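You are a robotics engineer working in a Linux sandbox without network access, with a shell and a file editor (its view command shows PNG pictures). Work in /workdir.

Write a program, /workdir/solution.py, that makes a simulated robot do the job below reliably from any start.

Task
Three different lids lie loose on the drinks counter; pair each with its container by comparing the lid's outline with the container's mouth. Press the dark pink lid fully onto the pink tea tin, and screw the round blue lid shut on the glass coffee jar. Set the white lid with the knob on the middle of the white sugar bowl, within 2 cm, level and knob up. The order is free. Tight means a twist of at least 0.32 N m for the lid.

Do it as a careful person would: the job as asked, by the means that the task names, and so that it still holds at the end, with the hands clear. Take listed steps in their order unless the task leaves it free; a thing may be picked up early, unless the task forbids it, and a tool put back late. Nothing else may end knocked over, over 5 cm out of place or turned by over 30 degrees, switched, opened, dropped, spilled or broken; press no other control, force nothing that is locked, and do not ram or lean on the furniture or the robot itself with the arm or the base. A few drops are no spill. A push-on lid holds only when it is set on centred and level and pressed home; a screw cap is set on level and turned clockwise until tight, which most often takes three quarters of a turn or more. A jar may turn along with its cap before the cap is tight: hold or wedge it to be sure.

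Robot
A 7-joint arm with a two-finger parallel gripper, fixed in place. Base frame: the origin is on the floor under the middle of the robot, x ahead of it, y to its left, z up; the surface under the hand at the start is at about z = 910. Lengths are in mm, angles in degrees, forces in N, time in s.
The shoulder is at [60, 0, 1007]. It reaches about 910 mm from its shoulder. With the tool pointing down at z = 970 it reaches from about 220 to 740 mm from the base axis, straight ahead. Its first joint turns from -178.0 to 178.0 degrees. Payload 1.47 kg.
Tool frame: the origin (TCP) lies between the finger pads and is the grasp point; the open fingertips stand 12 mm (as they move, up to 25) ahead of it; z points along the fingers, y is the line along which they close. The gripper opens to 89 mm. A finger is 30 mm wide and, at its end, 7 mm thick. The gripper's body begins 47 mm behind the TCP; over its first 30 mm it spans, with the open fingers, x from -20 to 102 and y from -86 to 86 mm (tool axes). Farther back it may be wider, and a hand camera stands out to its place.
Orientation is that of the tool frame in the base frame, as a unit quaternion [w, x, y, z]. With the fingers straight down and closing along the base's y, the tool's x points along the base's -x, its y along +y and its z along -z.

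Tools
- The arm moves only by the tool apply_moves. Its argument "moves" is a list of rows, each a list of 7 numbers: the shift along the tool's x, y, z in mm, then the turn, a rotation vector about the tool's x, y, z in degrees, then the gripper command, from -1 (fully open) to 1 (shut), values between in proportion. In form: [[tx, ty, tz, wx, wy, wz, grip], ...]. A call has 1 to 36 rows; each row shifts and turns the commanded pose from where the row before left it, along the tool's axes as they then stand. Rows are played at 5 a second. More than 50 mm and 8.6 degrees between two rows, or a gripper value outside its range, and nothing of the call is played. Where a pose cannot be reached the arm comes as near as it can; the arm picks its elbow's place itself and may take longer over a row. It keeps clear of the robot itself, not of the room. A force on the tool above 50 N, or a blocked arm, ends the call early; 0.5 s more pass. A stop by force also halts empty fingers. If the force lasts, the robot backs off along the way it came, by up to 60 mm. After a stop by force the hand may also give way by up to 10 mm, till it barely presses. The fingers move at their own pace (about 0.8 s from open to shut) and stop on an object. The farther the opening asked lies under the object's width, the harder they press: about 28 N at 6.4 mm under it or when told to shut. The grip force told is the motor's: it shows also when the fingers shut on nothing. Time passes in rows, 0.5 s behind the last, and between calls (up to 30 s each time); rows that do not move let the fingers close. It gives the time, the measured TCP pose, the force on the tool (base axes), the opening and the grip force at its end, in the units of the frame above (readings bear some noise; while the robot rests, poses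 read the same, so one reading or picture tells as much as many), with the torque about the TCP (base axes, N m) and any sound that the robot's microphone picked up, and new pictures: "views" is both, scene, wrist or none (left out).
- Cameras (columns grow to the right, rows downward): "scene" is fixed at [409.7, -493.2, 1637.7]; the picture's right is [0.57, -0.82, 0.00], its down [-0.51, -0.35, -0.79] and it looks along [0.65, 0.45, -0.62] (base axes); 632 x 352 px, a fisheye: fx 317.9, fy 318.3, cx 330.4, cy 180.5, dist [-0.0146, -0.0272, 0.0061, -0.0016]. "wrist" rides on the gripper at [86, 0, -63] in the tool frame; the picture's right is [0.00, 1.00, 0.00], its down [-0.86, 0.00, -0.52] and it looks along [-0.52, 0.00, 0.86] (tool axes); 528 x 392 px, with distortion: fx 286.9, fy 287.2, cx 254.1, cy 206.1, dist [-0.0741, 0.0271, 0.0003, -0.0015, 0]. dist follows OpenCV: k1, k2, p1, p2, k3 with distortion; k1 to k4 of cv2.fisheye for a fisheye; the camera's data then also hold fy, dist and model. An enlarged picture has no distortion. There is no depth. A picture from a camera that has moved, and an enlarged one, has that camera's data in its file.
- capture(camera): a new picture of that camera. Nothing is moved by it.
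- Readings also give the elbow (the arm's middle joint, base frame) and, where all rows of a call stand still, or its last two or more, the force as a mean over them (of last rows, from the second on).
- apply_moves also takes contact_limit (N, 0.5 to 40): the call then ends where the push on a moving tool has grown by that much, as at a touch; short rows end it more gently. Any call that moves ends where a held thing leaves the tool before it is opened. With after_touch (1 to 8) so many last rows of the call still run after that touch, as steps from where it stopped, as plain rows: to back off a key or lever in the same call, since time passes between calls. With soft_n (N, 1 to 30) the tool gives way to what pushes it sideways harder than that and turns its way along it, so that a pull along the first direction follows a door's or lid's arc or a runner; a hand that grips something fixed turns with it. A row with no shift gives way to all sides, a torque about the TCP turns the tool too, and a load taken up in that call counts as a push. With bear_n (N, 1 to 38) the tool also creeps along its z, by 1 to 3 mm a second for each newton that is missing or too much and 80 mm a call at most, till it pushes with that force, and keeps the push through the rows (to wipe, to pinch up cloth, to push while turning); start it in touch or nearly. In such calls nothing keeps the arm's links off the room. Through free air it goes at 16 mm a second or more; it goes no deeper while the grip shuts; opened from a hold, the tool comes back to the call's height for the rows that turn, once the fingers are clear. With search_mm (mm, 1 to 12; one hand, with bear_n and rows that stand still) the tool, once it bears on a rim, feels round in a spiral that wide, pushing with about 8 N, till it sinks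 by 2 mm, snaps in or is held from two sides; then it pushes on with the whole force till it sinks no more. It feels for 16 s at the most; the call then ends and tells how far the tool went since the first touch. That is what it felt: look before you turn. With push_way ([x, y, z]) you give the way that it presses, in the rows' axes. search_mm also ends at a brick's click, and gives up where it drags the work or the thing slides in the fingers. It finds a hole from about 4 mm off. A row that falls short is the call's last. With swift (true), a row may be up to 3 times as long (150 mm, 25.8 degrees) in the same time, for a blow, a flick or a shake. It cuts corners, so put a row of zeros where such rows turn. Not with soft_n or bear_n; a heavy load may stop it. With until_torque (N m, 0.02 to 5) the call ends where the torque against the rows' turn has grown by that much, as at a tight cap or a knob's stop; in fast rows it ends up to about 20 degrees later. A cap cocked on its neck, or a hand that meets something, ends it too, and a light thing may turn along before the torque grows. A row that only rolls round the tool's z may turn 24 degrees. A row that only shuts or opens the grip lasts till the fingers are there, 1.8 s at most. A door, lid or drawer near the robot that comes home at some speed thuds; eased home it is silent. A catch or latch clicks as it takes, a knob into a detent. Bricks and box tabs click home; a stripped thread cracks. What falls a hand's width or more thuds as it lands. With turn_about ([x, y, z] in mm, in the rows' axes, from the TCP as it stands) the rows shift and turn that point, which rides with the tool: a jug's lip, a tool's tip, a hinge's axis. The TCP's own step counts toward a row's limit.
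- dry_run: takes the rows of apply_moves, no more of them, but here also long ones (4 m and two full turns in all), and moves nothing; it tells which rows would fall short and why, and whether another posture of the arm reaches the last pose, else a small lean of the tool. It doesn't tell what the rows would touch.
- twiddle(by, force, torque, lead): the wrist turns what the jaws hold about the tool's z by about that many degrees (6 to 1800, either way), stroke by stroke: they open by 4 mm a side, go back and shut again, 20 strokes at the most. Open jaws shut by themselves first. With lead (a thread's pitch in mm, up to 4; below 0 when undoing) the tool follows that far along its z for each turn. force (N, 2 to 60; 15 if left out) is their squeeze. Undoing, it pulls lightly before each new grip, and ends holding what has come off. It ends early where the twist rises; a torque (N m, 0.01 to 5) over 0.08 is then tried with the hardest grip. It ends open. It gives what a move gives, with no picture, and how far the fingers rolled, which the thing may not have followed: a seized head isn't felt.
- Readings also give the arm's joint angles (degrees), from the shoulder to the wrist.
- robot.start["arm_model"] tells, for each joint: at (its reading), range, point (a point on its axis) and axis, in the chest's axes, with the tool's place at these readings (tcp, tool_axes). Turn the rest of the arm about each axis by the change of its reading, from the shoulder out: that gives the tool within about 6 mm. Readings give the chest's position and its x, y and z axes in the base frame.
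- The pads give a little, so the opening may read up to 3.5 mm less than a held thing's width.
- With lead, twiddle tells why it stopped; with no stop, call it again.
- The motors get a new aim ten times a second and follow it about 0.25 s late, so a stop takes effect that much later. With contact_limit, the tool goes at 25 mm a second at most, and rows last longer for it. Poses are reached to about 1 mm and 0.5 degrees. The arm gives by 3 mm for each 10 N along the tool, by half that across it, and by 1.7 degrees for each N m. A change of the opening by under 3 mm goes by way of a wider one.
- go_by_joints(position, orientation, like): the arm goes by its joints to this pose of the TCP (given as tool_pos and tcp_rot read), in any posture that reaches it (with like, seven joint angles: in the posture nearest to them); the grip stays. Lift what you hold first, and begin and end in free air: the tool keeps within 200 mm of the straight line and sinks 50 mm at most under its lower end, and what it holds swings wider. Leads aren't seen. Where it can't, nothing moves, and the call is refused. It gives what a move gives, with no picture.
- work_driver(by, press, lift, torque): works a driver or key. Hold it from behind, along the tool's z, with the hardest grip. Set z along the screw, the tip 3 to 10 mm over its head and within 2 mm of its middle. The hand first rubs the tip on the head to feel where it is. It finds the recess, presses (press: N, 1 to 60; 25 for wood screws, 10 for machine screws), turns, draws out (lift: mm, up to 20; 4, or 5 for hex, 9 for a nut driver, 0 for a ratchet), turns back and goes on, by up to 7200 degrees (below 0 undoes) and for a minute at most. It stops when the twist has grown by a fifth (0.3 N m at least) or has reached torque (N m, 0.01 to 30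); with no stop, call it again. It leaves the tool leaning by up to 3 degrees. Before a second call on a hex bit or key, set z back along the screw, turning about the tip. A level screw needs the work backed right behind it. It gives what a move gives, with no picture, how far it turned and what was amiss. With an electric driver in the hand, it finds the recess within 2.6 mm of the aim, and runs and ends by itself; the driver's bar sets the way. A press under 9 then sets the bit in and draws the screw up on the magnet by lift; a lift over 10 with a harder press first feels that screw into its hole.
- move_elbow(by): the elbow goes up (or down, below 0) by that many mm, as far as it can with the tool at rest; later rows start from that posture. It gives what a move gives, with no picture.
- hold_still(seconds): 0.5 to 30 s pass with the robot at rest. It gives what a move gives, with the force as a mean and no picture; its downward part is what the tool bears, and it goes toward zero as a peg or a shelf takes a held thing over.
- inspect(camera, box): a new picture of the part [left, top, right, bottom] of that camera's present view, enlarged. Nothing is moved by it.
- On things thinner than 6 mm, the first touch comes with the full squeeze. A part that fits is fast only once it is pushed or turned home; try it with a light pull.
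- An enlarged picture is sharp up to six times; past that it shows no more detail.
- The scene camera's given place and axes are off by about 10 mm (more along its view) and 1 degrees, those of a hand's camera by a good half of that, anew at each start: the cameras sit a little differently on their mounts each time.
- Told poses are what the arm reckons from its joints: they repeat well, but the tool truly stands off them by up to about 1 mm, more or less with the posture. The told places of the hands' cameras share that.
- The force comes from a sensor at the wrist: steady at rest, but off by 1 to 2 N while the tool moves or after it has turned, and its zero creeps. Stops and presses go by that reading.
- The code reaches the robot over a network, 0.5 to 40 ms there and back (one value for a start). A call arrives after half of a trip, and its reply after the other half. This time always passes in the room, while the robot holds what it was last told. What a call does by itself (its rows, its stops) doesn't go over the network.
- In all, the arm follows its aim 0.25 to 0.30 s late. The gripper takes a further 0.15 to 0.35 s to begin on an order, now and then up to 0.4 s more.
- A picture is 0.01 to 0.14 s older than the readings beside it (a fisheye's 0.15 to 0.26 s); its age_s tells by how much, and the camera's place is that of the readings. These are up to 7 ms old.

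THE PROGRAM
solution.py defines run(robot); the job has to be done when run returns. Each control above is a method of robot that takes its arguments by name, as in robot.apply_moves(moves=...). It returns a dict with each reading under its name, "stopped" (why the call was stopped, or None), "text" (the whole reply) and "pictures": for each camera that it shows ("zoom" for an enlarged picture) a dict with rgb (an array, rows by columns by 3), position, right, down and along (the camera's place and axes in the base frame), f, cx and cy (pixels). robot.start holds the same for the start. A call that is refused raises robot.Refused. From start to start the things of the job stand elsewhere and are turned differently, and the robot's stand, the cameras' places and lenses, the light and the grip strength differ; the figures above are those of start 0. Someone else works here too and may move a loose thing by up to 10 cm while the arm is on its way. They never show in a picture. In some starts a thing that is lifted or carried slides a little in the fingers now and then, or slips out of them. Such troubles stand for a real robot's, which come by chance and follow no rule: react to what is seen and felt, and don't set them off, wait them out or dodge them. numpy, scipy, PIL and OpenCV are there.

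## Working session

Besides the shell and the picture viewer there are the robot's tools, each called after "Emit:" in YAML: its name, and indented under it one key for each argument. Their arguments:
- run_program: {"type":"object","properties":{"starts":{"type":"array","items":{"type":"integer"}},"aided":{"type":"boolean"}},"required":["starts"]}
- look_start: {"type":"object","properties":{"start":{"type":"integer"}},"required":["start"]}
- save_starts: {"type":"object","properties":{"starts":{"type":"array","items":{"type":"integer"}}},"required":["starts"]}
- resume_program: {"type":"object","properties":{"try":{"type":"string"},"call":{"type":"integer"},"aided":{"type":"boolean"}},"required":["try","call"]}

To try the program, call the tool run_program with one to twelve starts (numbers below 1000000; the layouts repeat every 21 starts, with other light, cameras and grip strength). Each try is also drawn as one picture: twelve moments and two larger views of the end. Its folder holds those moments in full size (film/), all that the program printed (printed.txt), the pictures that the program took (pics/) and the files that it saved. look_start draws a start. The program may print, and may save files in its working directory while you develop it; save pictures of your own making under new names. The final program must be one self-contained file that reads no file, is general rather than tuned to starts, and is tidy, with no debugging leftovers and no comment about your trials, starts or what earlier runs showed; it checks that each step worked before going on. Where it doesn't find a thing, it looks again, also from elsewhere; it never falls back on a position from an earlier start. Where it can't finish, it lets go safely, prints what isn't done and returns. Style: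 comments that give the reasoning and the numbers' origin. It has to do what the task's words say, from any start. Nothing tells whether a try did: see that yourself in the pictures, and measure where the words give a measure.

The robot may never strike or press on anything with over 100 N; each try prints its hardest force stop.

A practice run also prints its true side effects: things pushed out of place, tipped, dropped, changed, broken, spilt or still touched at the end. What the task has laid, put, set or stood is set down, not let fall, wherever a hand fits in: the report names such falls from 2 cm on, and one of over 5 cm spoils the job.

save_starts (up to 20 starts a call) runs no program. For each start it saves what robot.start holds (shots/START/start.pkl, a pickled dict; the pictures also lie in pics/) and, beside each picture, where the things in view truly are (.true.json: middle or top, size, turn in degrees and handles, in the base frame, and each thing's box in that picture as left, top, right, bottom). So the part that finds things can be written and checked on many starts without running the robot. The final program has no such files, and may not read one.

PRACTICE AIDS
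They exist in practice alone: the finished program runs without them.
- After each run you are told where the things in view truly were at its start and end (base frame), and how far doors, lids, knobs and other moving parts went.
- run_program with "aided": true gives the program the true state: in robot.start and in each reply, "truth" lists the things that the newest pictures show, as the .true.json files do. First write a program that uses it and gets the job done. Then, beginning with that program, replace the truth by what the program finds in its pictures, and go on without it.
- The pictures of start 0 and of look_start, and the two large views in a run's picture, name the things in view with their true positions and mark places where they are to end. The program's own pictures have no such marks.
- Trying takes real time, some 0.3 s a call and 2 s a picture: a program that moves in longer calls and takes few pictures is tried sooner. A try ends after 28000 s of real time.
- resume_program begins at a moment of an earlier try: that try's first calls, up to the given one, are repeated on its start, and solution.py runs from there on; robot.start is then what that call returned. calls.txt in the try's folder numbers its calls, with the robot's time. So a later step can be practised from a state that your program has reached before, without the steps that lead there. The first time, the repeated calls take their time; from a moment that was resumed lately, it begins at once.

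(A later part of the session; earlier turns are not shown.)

View /workdir/dev/m.png

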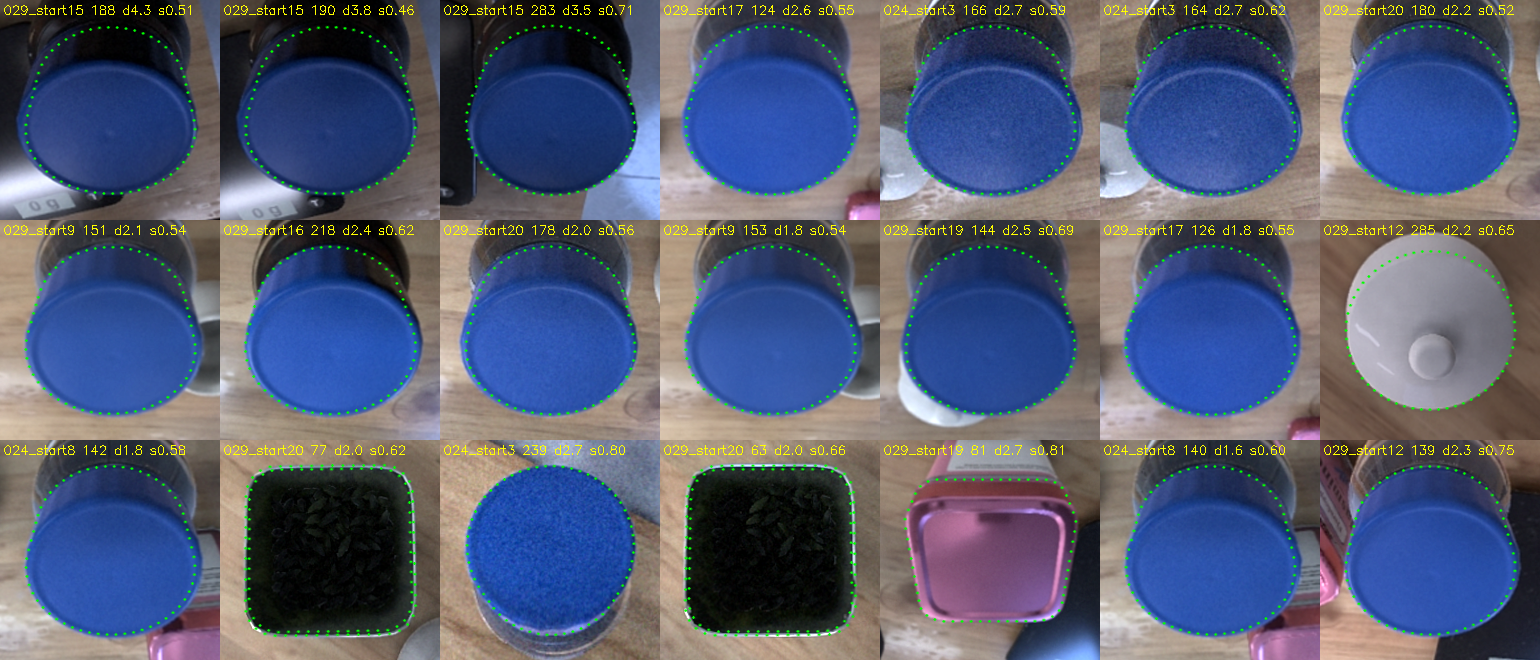

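```bash
cd /workdir && ls && ls src dev && wc -l src/* && cat dev/build.sh && cat src/a_head.py src/b_arm.py
```

```text
__pycache__
dev
pics
runs
shots
solution.py
src
src_old
src_v2
start0
dev:
_sol.py
a.txt
b.txt
balls.py
base.py
build.sh
cab.py
cal.py
data.py
e1.py
e2.py
e3.py
e4.py
e5.py
e6.py
e7.py
e8.py
e9.py
fing.py
gmounts.pkl
h1.py
lay.py
layouts.pkl
lg.py
m.png
m1.py
m2.py
maps.py
mont.py
mounts.pkl
moved.py
ov.py
plansim.py
plantest.py
pr.sh
prof.py
ps.sh
ref.py
replay.py
s0.png
s1.png
s2.png
show.py
sub.py
t1.py
t2.py
t_cal.py
t_carve.py
t_held.py
t_jar.py
t_jar2.py
t_jug.py
t_jug2.py
t_refine.py
t_rim.py
t_rings.py
t_rings2.py
t_scene.py
t_search.py
w0.png
w1.png
w2.png

src:
a_head.py
b_arm.py
c_space.py
d1_view.py
d2_fit.py
d3_scene.py
d_truth.py
e_job.py
z_dev.py
  106 src/a_head.py
  162 src/b_arm.py
  155 src/c_space.py
  159 src/d1_view.py
  175 src/d2_fit.py
  148 src/d3_scene.py
   57 src/d_truth.py
  604 src/e_job.py
   27 src/z_dev.py
 1593 total
#!/bin/bash
cd /workdir; P="src/a_head.py src/b_arm.py src/c_space.py src/d1_view.py src/d2_fit.py src/d3_scene.py src/e_job.py"
if [ "$1" = final ]; then cat $P | grep -v '# DEV$' > solution.py; else cat $P $1 src/z_dev.py > solution.py; fi; python3 -m py_compile solution.py; wc -l solution.py
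"""Closes the sugar bowl, the tea tin and the coffee jar with their lids.

Everything is found with the wrist camera (the scene camera is often aimed away from the counter).
Pressing and screwing need an upright tool, which reaches less far than the containers may stand; such a
container is brought nearer just above the counter, closed there and put back.

Units are mm, degrees, N and N m. A "pose" is [x, y, z, heading, lean] of the TCP: heading is the compass
direction of the camera's side of the hand, lean tips the fingers from straight down toward that direction.
"""
from contextlib import suppress
from dataclasses import dataclass, replace
from itertools import combinations, islice, product

import cv2
import numpy as np
from scipy import ndimage, optimize, sparse
from scipy.sparse.csgraph import dijkstra
from scipy.spatial.transform import Rotation

SHOULDER = np.array([60.0, 0.0, 1007.0])
UP = np.array([0.0, 0.0, 1.0])
COUNTER = 910.0                    # the counter's height, as the robot's description gives it
OPEN = 89.0                        # the gripper's full opening


class Setback(Exception):
    """A step did not go as planned; the hand lets go, looks afresh and the step is tried again."""


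@dataclass(eq=False)
class Thing:
    """A lid or a container: its sizes and looks, and where it was last seen."""
    name: str
    height: float
    width: float                   # overall: the diameter, or across the flats of a square thing
    grip_width: float              # where the fingers take it
    grip_depth: float              # how far below its top the fingertips go
    colour: tuple                  # its colour's name, with the height and radius of a ring that shows it
    edges: list                    # outlines to look for: each a convex stack of rings, and a colour step
    square: bool = False
    seat: float = 0.0              # a lid's underside above the counter when it is home
    place: np.ndarray = None       # its middle's x, y and z, its turn, then its tilt about the base's x and y

    xy = property(lambda self: self.place[:2])
    yaw = property(lambda self: self.place[3])
    tilt = property(lambda self: abs(wrap(np.linalg.norm(self.place[4:]))))
    top = property(lambda self: placed(self.body(), self.place)[:, 2].max())
    foot = property(lambda self: placed(self.body(), self.place)[:, 2].min() - COUNTER)
    home_top = property(lambda self: COUNTER + self.seat + self.height)

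    def standing(self, xy, yaw=0.0, foot=0.0):
        """Its place when upright, with its underside that far above the counter."""
        return np.array([*xy, COUNTER + foot + self.height / 2, yaw, 0.0, 0.0])

    def points(self, rings):
        """Points round the rings (height, half width), from its middle. Square things have 13 mm corners."""
        around = unit(np.arange(3.75, 360, 7.5)).T
        return np.vstack([np.column_stack([13 * around + (half - 13) * np.sign(around) if self.square else half * around,
                                           np.full(len(around), height - self.height / 2)]) for height, half in rings])

    def body(self):
        """Points that span it, from its middle."""
        return np.vstack([self.points(self.edges[-1][0]), UP * self.height / 2, -UP * self.height / 2])

    def overturned(self, place):
        """The place at which it has the same outline, but lies the other way up."""
        middle = self.points(self.edges[-1][0]).mean(axis=0)
        return place_of(placed(2 * middle, place), attitude(place) * [1, -1, -1])


def attitude(place):
    return (Rotation.from_rotvec([*place[4:], 0], degrees=True) * Rotation.from_euler("z", place[3], degrees=True)).as_matrix()


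def place_of(middle, axes):
    """The place of a thing with these axes: the reverse of attitude()."""
    tilt = np.degrees(np.arccos(np.clip(axes[2, 2], -1, 1))) * unit(np.degrees(np.arctan2(axes[0, 2], -axes[1, 2])))
    turn = Rotation.from_rotvec([*-tilt, 0], degrees=True).as_matrix() @ axes
    return np.array([*middle, np.degrees(np.arctan2(turn[1, 0], turn[0, 0])), *tilt])


def placed(points, place):
    return place[:3] + points @ attitude(place).T


def best(options):
    """The pair (score, choice) with the highest score."""
    return max(options, key=lambda option: option[0], default=(-np.inf, None))


def unit(angle):
    return np.array([np.cos(np.radians(angle)), np.sin(np.radians(angle))])


def wrap(angle, period=360.0):
    return (angle + period / 2) % period - period / 2


def bearing(p):
    return float(np.degrees(np.arctan2(p[1] - SHOULDER[1], p[0] - SHOULDER[0])))


def radius(p):
    return np.linalg.norm(np.asarray(p)[..., :2] - SHOULDER[:2], axis=-1)


# ---------------------------------------------------------------------------------------------- the arm

# Link lengths, from robot.start["arm_model"]: shoulder to elbow, elbow to wrist, and from the wrist's
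# middle across to the tool's axis and along that to the TCP.
UPPER_ARM, FOREARM, WRIST_ACROSS, WRIST_ALONG = 298.0, 351.0, 76.0, 247.0
GIVE = 0.7                         # mm per N by which the upright tool yields (its own 0.3, plus the joints')


def tool_axes(pose):
    """The tool's x, y and z in the base frame, as columns."""
    ahead, lean = np.append(unit(pose[3]), 0.0), np.radians(pose[4])
    x = np.cos(lean) * ahead + np.sin(lean) * UP
    z = np.sin(lean) * ahead - np.cos(lean) * UP
    return np.column_stack([x, [ahead[1], -ahead[0], 0.0], z])


def shifted(pose, shift):
    return np.concatenate([pose[:3] + shift, pose[3:]])


def between(a, b, step, turn):
    """The poses after a up to b, at most step mm and turn degrees apart."""
    count = max(np.linalg.norm(b[:3] - a[:3]) / step, np.linalg.norm(b[3:] - a[3:]) / turn, 1)
    return list(np.linspace(a, b, int(np.ceil(count)) + 1)[1:])


def tip_length(opening):
    """The fingertips swing from 12 mm ahead of the TCP (open) to 25 (shut); 22.8 at 46 mm gives the power."""
    return 25.0 - 13.0 * (opening / OPEN) ** 2.7


def lowest_tip(opening, lean):
    """Where the fingertips bear on a level face, in the tool frame: flat, or with a corner of their 30 mm width."""
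    return np.array([-15.0 * (lean > 7), 0.0, tip_length(opening)])


def wrist_and_elbow(pose):
    """Where the wrist's middle and the elbow are in the ordinary posture, with the elbow up."""
    z = tool_axes(pose)[:, 2]
    flange = pose[:3] - WRIST_ALONG * z - SHOULDER
    across = flange - (flange @ z) * z
    wrist = flange - WRIST_ACROSS * across / np.linalg.norm(across)
    span = np.linalg.norm(wrist)
    line = wrist / span
    along = np.clip((UPPER_ARM ** 2 - FOREARM ** 2 + span ** 2) / (2 * span), -UPPER_ARM, UPPER_ARM)
    above = UP - line[2] * line
    elbow = along * line + np.sqrt(UPPER_ARM ** 2 - along ** 2) * above / np.linalg.norm(above)
    return SHOULDER + wrist, SHOULDER + elbow


def in_reach(pose):
    """Neither nearly stretched (649 mm from shoulder to wrist) nor folded up over the shoulder."""
    wrist = wrist_and_elbow(pose)[0]
    return 230 < np.linalg.norm(wrist - SHOULDER) < 636 and (wrist - SHOULDER)[:2] @ unit(bearing(pose)) > 60


class Arm:
    """Turns poses into the robot's relative rows, and keeps track of the commanded pose."""

    def __init__(self, robot):
        self.robot = robot
        self.opening = OPEN            # as commanded
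        self.heard = ""
        self.zero = np.zeros(6)
        self.note(robot.start)
        self.sync()

    def note(self, reply):
        self.reading = reply
        self.position = np.array(reply["tool_pos"])
        self.axes = Rotation.from_quat(np.roll(reply["tcp_rot"], -1)).as_matrix()
        self.heard += str(reply.get("heard", ""))
        return reply

    def sync(self):
        """Takes the measured pose for the commanded one, which holds in free air and after a stop."""
        self.aim_axes = self.axes
        toward = bearing(self.position) - self.reading["joint angles"][6]
        heading = np.degrees(np.arctan2(self.axes[0, 1], -self.axes[1, 1]))
        lean = np.degrees(np.arctan2(self.axes[2, 0], -self.axes[2, 2]))
        # Bearing minus heading is the last joint's angle, which tells which way round the hand is wound.
        self.pose = np.array([*self.position, toward + wrap(heading - toward), lean])

    def row(self, shift=(0, 0, 0), turn=(0, 0, 0)):
        return [*map(float, shift), *map(float, turn), 1.0 - 2.0 * self.opening / OPEN]

    def move(self, *goals, step=40.0, rest=1, touch=None):
        """Goes through the poses. With touch (N) it stops at a contact, and returns whether it did."""
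        rows, last, axes = [], self.pose, self.aim_axes
        for goal in goals:
            for pose in between(last, goal, step, 6.5):
                turn = Rotation.from_matrix(axes.T @ tool_axes(pose)).as_rotvec(degrees=True)
                turn *= min(1.0, 8.5 / max(np.linalg.norm(turn), 1e-9))      # a row's limit
                rows.append(self.row(axes.T @ (pose[:3] - last[:3]), turn))
                last, axes = pose, axes @ Rotation.from_rotvec(turn, degrees=True).as_matrix()
        rows += [self.row()] * rest
        options = {"contact_limit": touch} if touch else {}
        for first in range(0, len(rows), 36):
            reply = self.note(self.robot.apply_moves(moves=rows[first:first + 36], **options))
            if reply["stopped"] or "out of reach" in reply["text"]:
                self.sync()
                if touch and "as was asked" in (reply["stopped"] or ""):
                    return True
                raise Setback(reply["stopped"] or "a pose was out of reach")
        self.pose, self.aim_axes = last, axes
        return False

    def settle(self, goal):
        """Goes to a pose in free air, and makes up for what the joints leave short of it."""
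        self.move(goal, step=20.0)
        if np.linalg.norm(self.position - goal[:3]) > 0.5:
            self.sync()
            self.move(goal)

    def raise_elbow(self):
        """The elbow drifts sideways over many rows, while the clearances count on its being up."""
        sag = wrist_and_elbow(self.pose)[1][2] - self.reading["elbow"][2]
        if sag > 25:
            self.note(self.robot.move_elbow(by=float(sag)))

    def grip(self, opening):
        self.opening = opening
        return self.note(self.robot.apply_moves(moves=[self.row()] * 2))["opening"]

    def holds(self):
        """Whether the shut fingers are still on something; the thinnest, the knob, is 18 mm wide."""
        return self.reading["opening"] > 8

    def load(self):
        """Force and torque on the tool since the last tare."""
        return np.array([*self.reading["wrist_force"], *self.reading["ft_torque"]]) - self.zero

    def tare(self):
        reply = self.note(self.robot.hold_still(seconds=0.5))
        self.zero = np.array([*reply.get("mean force", reply["wrist_force"]), *reply["ft_torque"]])

    def nudge(self, shift, turn=(0, 0, 0)):
        """A small step from the commanded pose, which under load lies well beyond the measured one."""
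        half, pivot = self.row(self.axes.T @ shift / 2, np.divide(turn, 2)), lowest_tip(self.opening, self.pose[4])
        stopped = self.note(self.robot.apply_moves(moves=[half] * 2, turn_about=pivot.tolist()))["stopped"]
        self.sync()
        # Half-open fingertips that come off a lid's top are reported like a thing that has slipped out.
        if stopped and not (self.opening and "left the tool" in stopped):
            raise Setback(stopped)

    def comply(self, push, turn=0.0):
        """Steps toward a push and turns clockwise, while giving way sideways and in tilt to keep the push centred.

        0.4 mm for each N and a degree for each N m are less than the arm yields by itself, so the steps converge.
        """
        force, torque = np.split(self.load(), 2)
        torque -= np.cross(self.axes @ lowest_tip(self.opening, self.pose[4]) / 1000, force)
        self.nudge(np.append(0.4 * force[:2], GIVE * (force[2] - push)), self.axes.T @ [*torque[:2], 0] + turn * UP)

    def ease(self):
        """Takes the push off, so that the hand does not lurch when it lets go."""
        for _ in range(5):
            if self.load()[2] < 3:
                break
            self.comply(0.15 * self.load()[2])
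```

```bash
cd /workdir && cat src/c_space.py src/d1_view.py
```

```text
# ---------------------------------------------------------------------------------------------- free space

CELL = 5.0                                         # the map's grid, over all that the arm can reach
MAP_X, MAP_Y = np.meshgrid(np.arange(-900, 1101, CELL), np.arange(-1050, 1051, CELL))
MAP = np.dstack([MAP_X, MAP_Y])
# The wall cabinets hang 520 mm above the counter (triangulated with the wrist camera). They begin 280 mm
# behind its edge, so within 450 mm of the shoulder there is no ceiling.
CEILING, OPEN_SKY = COUNTER + 520.0, 450.0
UPRIGHT_REACH = 590.0                              # how far out the upright tool still gets above the jar


def cells(xy):
    """Row and column in the map."""
    index = np.rint((np.asarray(xy)[..., :2] - MAP[0, 0]) / CELL).astype(int)
    return np.clip(index[..., 1], 0, MAP.shape[0] - 1), np.clip(index[..., 0], 0, MAP.shape[1] - 1)


def distance_to(mask):
    return np.minimum(cv2.distanceTransform((~mask).astype(np.uint8), cv2.DIST_L2, 5), 1000) * CELL


def cheapest(cost, apart=25.0):
    """The map's spots in the order of their cost, and so far apart."""
    while np.isfinite(cost.min()):
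        spot = MAP.reshape(-1, 2)[cost.argmin()]
        yield spot
        cost = np.where(np.linalg.norm(MAP - spot, axis=-1) < apart, np.inf, cost)


def footprint(thing, margin=0.0):
    offset = MAP - thing.xy
    inside = np.linalg.norm(offset, axis=-1) <= outer_radius(thing) + margin
    if thing.square and thing.tilt < 10:
        for angle in (thing.yaw, thing.yaw + 90):
            inside &= np.abs(offset @ unit(angle)) <= thing.width / 2 + margin
    return inside


def outer_radius(thing):
    """The rounded corners of the square things lie 0.64 widths from their middle."""
    return thing.width * (0.64 if thing.square else 0.5)


def hand_balls(opening):
    """Balls (x, y, z, radius in the tool frame) that fill the hand as its description gives it."""
    half, tip = opening / 2, tip_length(opening)
    balls = [(x, s * (half + 4), z, 5) for x, s, z in product((-10, 0, 10), (-1, 1), (tip - 5, tip - 17, tip - 29))]
    balls += [(x, s * (half + 14), tip - 46, 12) for x, s in product((-6, 6), (-1, 1))]       # finger joints
    balls += [(0, s * y, -64, 20) for s, y in product((-1, 1), (12, 36, half + 22))]          # knuckles and palm
    balls += [(x, y, z, 16) for (x, z), y in product(((80, -63), (95, -80)), (-10, 10))]      # camera
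    balls += [(55, 0, -100, 20)]                                                              # its bracket
    balls += [(0, 0, z, 42) for z in np.linspace(-110, -WRIST_ALONG - 6, 5)]                  # body and wrist
    return np.array(balls, float)


class Space:
    """Clearances to a height map, for the hand with a given opening and what it holds (points in the tool frame)."""

    def __init__(self, heights, opening=OPEN, load=()):
        self.levels = np.arange(10.0, 301.0, 10.0)
        self.gaps = np.array([distance_to(heights > level - 8) for level in self.levels])
        self.levels[-1] = CEILING - COUNTER                # what is higher than any loose thing is the wall
        self.opening, self.load = opening, np.array([[*point, 2] for point in load]).reshape(-1, 4)

    def clearances(self, poses, opening=None):
        """The least gap between the arm and anything at each pose; negative where that is out of reach."""
        hand, balls = np.vstack([hand_balls(opening or self.opening), self.load]), []
        for pose in poses:
            forearm = np.column_stack([np.linspace(*wrist_and_elbow(pose), 7), np.linspace(48, 66, 7)])
            balls.append(np.vstack([np.column_stack([pose[:3] + hand[:, :3] @ tool_axes(pose).T, hand[:, 3]]), forearm]))
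        balls = np.array(balls)
        row, column = cells(balls)
        over = np.maximum(balls[..., 2] - COUNTER - self.levels[:, None, None], 0)
        gap = np.hypot(self.gaps[:, row, column], over).min(axis=0)
        gap = np.where(balls[..., 2] - balls[..., 3] < COUNTER - 8, -50, gap)
        roof = np.hypot(np.maximum(CEILING - balls[..., 2], 0), np.maximum(OPEN_SKY - radius(balls), 0))
        return np.where([*map(in_reach, poses)], (np.minimum(gap, roof) - balls[..., 3]).min(axis=1), -100.0)

    def clearance(self, poses, opening=None):
        return float(self.clearances(poses, opening).min()) if all(map(in_reach, poses)) else -100.0

    def route(self, start, goal):
        """The roomiest of the short ways between two poses: straight, over the top, or drawn in toward the shoulder."""
        ways = [[start, goal]]
        for inward, height in product((1000, 580, 500, 420, 340), (0, 130, 170, 205, 250)):
            a, b = start.copy(), goal.copy()
            a[2] = max(a[2], COUNTER + height, min(goal[2], COUNTER + 205))
            b[2] = max(b[2], COUNTER + height, min(start[2], COUNTER + 205))
            drawn = [shifted(p, np.append(unit(bearing(p)) * min(inward - radius(p), 0), 0)) for p in (a, b)]
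            # Far out, the hand can only rise as it draws in.
            ways.append([start, *filter(in_reach, [a, *drawn, b]), goal])
        options = []
        for way in ways:
            legs = [(a, b) for a, b in zip(way, way[1:]) if not np.allclose(a, b)] or [(start, goal)]
            gaps = self.clearances([start] + [pose for a, b in legs for pose in between(a, b, 15.0, 8.0)])
            if gaps[1:].min() >= min([5.0] + [gap - 2 for gap in gaps[[0, -1]] if gap > -100]):
                options.append((-np.sum(1 + (np.maximum(30 - gaps, 0) / 4) ** 2), [b for _, b in legs]))
        return best(options)[1] or self.detour(start, goal)

    def detour(self, start, goal):
        """Grows a tree of clear legs from each end toward random poses, until the two trees meet."""
        ends, scale = np.array([start, goal]), np.array([1, 1, 1, 1.5, 3])     # what a degree moves the hand, in mm
        tight = self.clearances(ends)

        def clear_part(a, b):
            # Away from the ends, which may be tight, a leg has to keep 12 mm off everything.
            poses = np.array(between(a, b, 10.0, 5.0))
            least = np.minimum((tight - 2 + 0.1 * np.linalg.norm((poses[:, None] - ends) * scale, axis=-1)).min(axis=1), 12)
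            return [a, *poses[np.cumprod(self.clearances(poses) >= least) > 0]][-1]

        random, trees = np.random.default_rng(0), [[[start]], [[goal]]]
        for count in range(600):
            target = ends[random.integers(2)] + random.normal(size=5) * [100, 100, 50, 35, 15]
            for tree in trees[::1 if count % 2 else -1]:
                way = min(tree, key=lambda way: np.linalg.norm((way[-1] - target) * scale))
                target = clear_part(way[-1], target)
                tree.append([*way, target])
            if np.allclose(trees[0][-1][-1], trees[1][-1][-1]):
                left, way = trees[0][-1][1:] + trees[1][-1][::-1], [start]
                while left:                                # leave out the corners that can be cut
                    far = max(i for i, pose in enumerate(left) if i == 0 or np.allclose(clear_part(way[-1], pose), pose))
                    way, left = [*way, left[far]], left[far + 1:]
                return way[1:]
        raise Setback("there is no clear way for the hand")


class Lanes:
    """Shortest ways over the counter for the jar, lifted over whatever is no higher than `over`."""

    def __init__(self, thing, heights, over):
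        self.gap = distance_to((heights > over) & ~footprint(thing, 14)) - outer_radius(thing)
        passable = self.gap >= 8
        toll = 1 + (np.maximum(35 - self.gap, 0) / 12) ** 2         # prefer the middle of a gap
        index = np.arange(passable.size).reshape(passable.shape)
        sources, targets, costs = [], [], []
        for step in ((0, 1), (1, 0), (1, 1), (1, -1), (1, 2), (2, 1), (1, -2), (2, -1)):
            both = passable & np.roll(passable, step, (0, 1))
            sources.append(index[both])
            targets.append(np.roll(index, step, (0, 1))[both])
            costs.append(toll[both] * CELL * np.hypot(*step))
        graph = sparse.csr_matrix((np.concatenate(costs), (np.concatenate(sources), np.concatenate(targets))),
                                  shape=(index.size, index.size))
        cost, self.before = dijkstra(graph, directed=False, indices=index[cells(thing.xy)], return_predecessors=True)
        self.cost, self.index, self.start, self.over = cost.reshape(index.shape), index, thing.xy, over

    def to(self, xy):
        """The way's points, as shifts from where the jar stands."""
        node, way = self.index[cells(xy)], []
        while node >= 0:
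            way.append(MAP.reshape(-1, 2)[node])
            node = self.before[node]
        shifts = [np.append(p - self.start, self.over) for p in [self.start, *way[3:-2:3][::-1], xy]]
        return shifts + [shifts[-1] * [1, 1, 0]]


# ---------------------------------------------------------------------------------------------- pictures

def ramp(value, none, full):
    """A soft threshold: 0 at `none`, 1 at `full`."""
    return np.clip((value - none) / (full - none), 0, 1).astype(np.float32)


def blur(image, sigma):
    return cv2.GaussianBlur(np.asarray(image, np.float32), (0, 0), sigma)


def sample(image, pixels):
    """An image's values at a table of pixels; 0 outside it."""
    return cv2.remap(image, pixels.astype(np.float32), None, cv2.INTER_LINEAR)


def plane(xy, height=0.0):
    return np.concatenate([xy, np.full((*np.shape(xy)[:-1], 1), COUNTER + height)], axis=-1)


class View:
    """An undistorted wrist picture, with colours told relative to the counter's wood.

    Log ratios against the wood cancel exposure and colour cast. The three channels of `colour` are
    brightness, warmth (red over blue) and magenta (red and blue over green).
    """

    def __init__(self, picture, arm, mount):
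        self.focal, self.middle = np.array([picture["f"], picture["fy"]]), np.array([picture["cx"], picture["cy"]])
        lens = np.array([[self.focal[0], 0, self.middle[0]], [0, self.focal[1], self.middle[1]], [0, 0, 1]])
        rgb = cv2.undistort(np.asarray(picture["rgb"], np.float32), lens, np.asarray(picture["dist"], float))
        red, green, blue = np.moveaxis(np.log(blur(rgb, 0.7) + 8), 2, 0)      # the 8 keeps dark grain quiet
        self.colour = np.dstack([(red + green + blue) / 3, red - blue, (red + blue) / 2 - green])
        brown = (np.abs(self.colour[..., 1] - 0.5) < 0.3) & (np.abs(self.colour[..., 2]) < 0.12)
        self.wood_share = brown.mean()
        self.colour -= np.median(self.colour[brown], axis=0) if self.wood_share > 0.03 else np.float32([4.5, 0.4, 0])
        self.told = np.array(picture["position"]), np.column_stack([picture[k] for k in ("right", "down", "along")])
        self.tool = arm.position, arm.axes, arm.reading["opening"]
        self.set_mount(mount)

    def camera(self, mount):
        """The camera's place and axes, corrected by a shift and a turn of its mount."""
        position, axes = self.told
        return position + axes @ mount[:3], axes @ Rotation.from_rotvec(mount[3:], degrees=True).as_matrix()

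    def set_mount(self, mount):
        self.position, self.axes = self.camera(mount)
        # Mask the fingers, and a border that the undistortion smears.
        (origin, axes), half = self.tips(), self.tool[2] / 2
        self.seen = np.zeros(self.colour.shape[:2], np.float32)
        self.seen[3:-3, 3:-3] = 1
        for side in (-1, 1):
            for (front, inner, outer), (back, inner_back, outer_back) in FINGER:
                corners = [(x, side * (half + y), z) for x in (-17, 17)
                           for y, z in ((inner, front), (outer, front), (inner_back, back), (outer_back, back))]
                self.fill(self.seen, origin + corners @ axes.T, 0)

    def tips(self):
        """The tool's frame, moved forward to the fingertips."""
        origin, axes, opening = self.tool
        return origin + tip_length(opening) * axes[:, 2], axes

    def project(self, points):
        local = (points - self.position) @ self.axes
        return local[..., :2] / np.maximum(local[..., 2:], 5.0) * self.focal + self.middle

    def fill(self, image, points, value):
        """Paints the outline that a convex body with these corners has in the picture."""
        cv2.fillConvexPoly(image, cv2.convexHull(np.rint(self.project(points)).astype(np.int32)), value)

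    def meet(self, pixels, mount, origin=UP * COUNTER, frame=np.eye(3)):
        """Where the pixels' rays meet the xy plane of a frame, in that frame."""
        position, axes = self.camera(mount)
        rays = np.column_stack([(pixels - self.middle) / self.focal, np.ones(len(pixels))]) @ axes.T @ frame
        start = (position - origin) @ frame
        return start[:2] - rays[:, :2] * start[2] / rays[:, 2:]

    def looks(self, name):
        """How much each pixel looks like one of the colours that matter, from 0 to 1."""
        light, warm, magenta = np.moveaxis(self.colour, 2, 0)
        plain = ramp(np.abs(magenta), 0.18, 0.1)
        return {"wood": lambda: ramp(warm, -0.26, -0.16) * ramp(warm, 0.6, 0.45) * plain * ramp(light, -0.9, -0.7),
                "grey": lambda: ramp(warm, -0.12, -0.25) * plain * ramp(light, -0.9, -0.4),
                "dark": lambda: ramp(light, -0.2, -1.0),
                "coffee": lambda: ramp(light, -0.15, -0.6) * ramp(warm, -0.65, -0.3),
                "pink": lambda: ramp(magenta, 0.1, 0.25),
                "blue": lambda: ramp(warm, -0.6, -1.1),
                "line": lambda: ramp(cv2.morphologyEx(light, cv2.MORPH_BLACKHAT, np.ones((7, 7))), 0.05, 0.25),
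                }[name]()


FINGER = [((2, -1, 10), (-38, -1, 19)), ((-30, 4, 22), (-75, 0, 45))]


def steepest(profiles):
    """Where each row of a table peaks, to a fraction of a column, and how high."""
    rows, peak = np.arange(len(profiles)), profiles[:, 1:-1].argmax(axis=1) + 1
    before, top, after = (profiles[rows, peak + k] for k in (-1, 0, 1))
    return peak + np.clip((after - before) / (2 * (2 * top - before - after) + 1e-9), -1, 1), top


def fingertip_corners(views):
    """The pixels of the open fingertips' inner front corners, from a mean in which the background blurs away."""
    view, light = views[0], blur(np.mean([np.exp(view.colour[..., 0]) for view in views], axis=0), 0.7)
    origin, axes = view.tips()
    steps, corners = np.arange(-5, 5.1, 0.2), []
    for side in (-1, 1):
        corner = np.array([15, side * view.tool[2] / 2, 0])
        shift = np.zeros(3)
        for outward, along in (([1, 0, 0], [0, side * 5, 0]), ([0, -side, 0], [-20, 0, 0])):
            points = corner + np.linspace(0.4, 1, 6)[:, None, None] * along + steps[:, None] * outward
            profile = sample(light, view.project(origin + points @ axes.T)).mean(axis=0)
            shift += np.multiply(outward, steps[0] + 0.2 * steepest(np.gradient(profile)[None])[0])
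        corners.append(view.project(origin + axes @ (corner + shift)))
    return np.array(corners)


def calibrate(views):
    """The mount's error that makes the wood's grain coincide when all views are laid onto the counter."""
    mount, middle = np.zeros(6), np.mean([view.position[:2] for view in views], axis=0)
    grid = np.dstack(np.meshgrid(*[np.arange(-420, 420, 1.2)] * 2)) + middle
    for levels, trust in ((3, 0), (1, 200)):
        maps, pairs = [], []
        for view in views:
            pixels = view.project(plane(grid))
            wood = cv2.erode(np.uint8(sample(blur(view.looks("wood"), 2) * view.seen, pixels) > 0.7), np.ones((9, 9)))
            light = sample(view.colour[..., 0], pixels)
            grain = (blur(light, 1) - blur(light * wood, 12) / (blur(wood, 12) + 1e-6)) * wood
            maps.append((np.uint8(np.clip(128 + 700 * grain, 0, 255)), cv2.erode(wood, np.ones((35, 35)))))
        for i, j in combinations(range(len(views)), 2):
            (first, first_wood), (second, second_wood) = maps[i], maps[j]
            here = cv2.goodFeaturesToTrack(first, 40, 0.05, 22, mask=first_wood & second_wood, blockSize=21)
            if here is None:
                continue
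            there = cv2.calcOpticalFlowPyrLK(first, second, here, None, winSize=(35, 35), maxLevel=levels)[0]
            alike = [cv2.matchTemplate(cv2.getRectSubPix(first, (35, 35), tuple(p.tolist())),
                                       cv2.getRectSubPix(second, (35, 35), tuple(q.tolist())),
                                       cv2.TM_CCOEFF_NORMED)[0, 0] > 0.6 for p, q in zip(here[:, 0], there[:, 0])]
            pairs.append([(views[k], views[k].project(plane(grid[0, 0] + 1.2 * spots[alike, 0])))
                          for k, spots in ((i, here), (j, there))])

        corners = fingertip_corners(views)
        due = [[15, side * views[0].tool[2] / 2] for side in (-1, 1)]

        def misfit(guess):
            gaps = [a.meet(in_a, guess) - b.meet(in_b, guess) for (a, in_a), (b, in_b) in pairs]
            gaps += [views[0].meet(corners, guess, *views[0].tips()) - due] * trust
            return np.concatenate([*map(np.ravel, gaps), guess / [20, 20, 20, 2, 2, 2]])

        for tolerance in (4.0, 0.6):
            mount = optimize.least_squares(misfit, mount, loss="cauchy", f_scale=tolerance).x
        for view in views:
            view.set_mount(mount)
    gaps = np.abs(misfit(mount))
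    if sum(len(pixels) for (_, pixels), _ in pairs) < 100 or np.median(gaps) > 1:
        raise Setback("the counter's grain does not show well enough to check the camera")
    return mount
```

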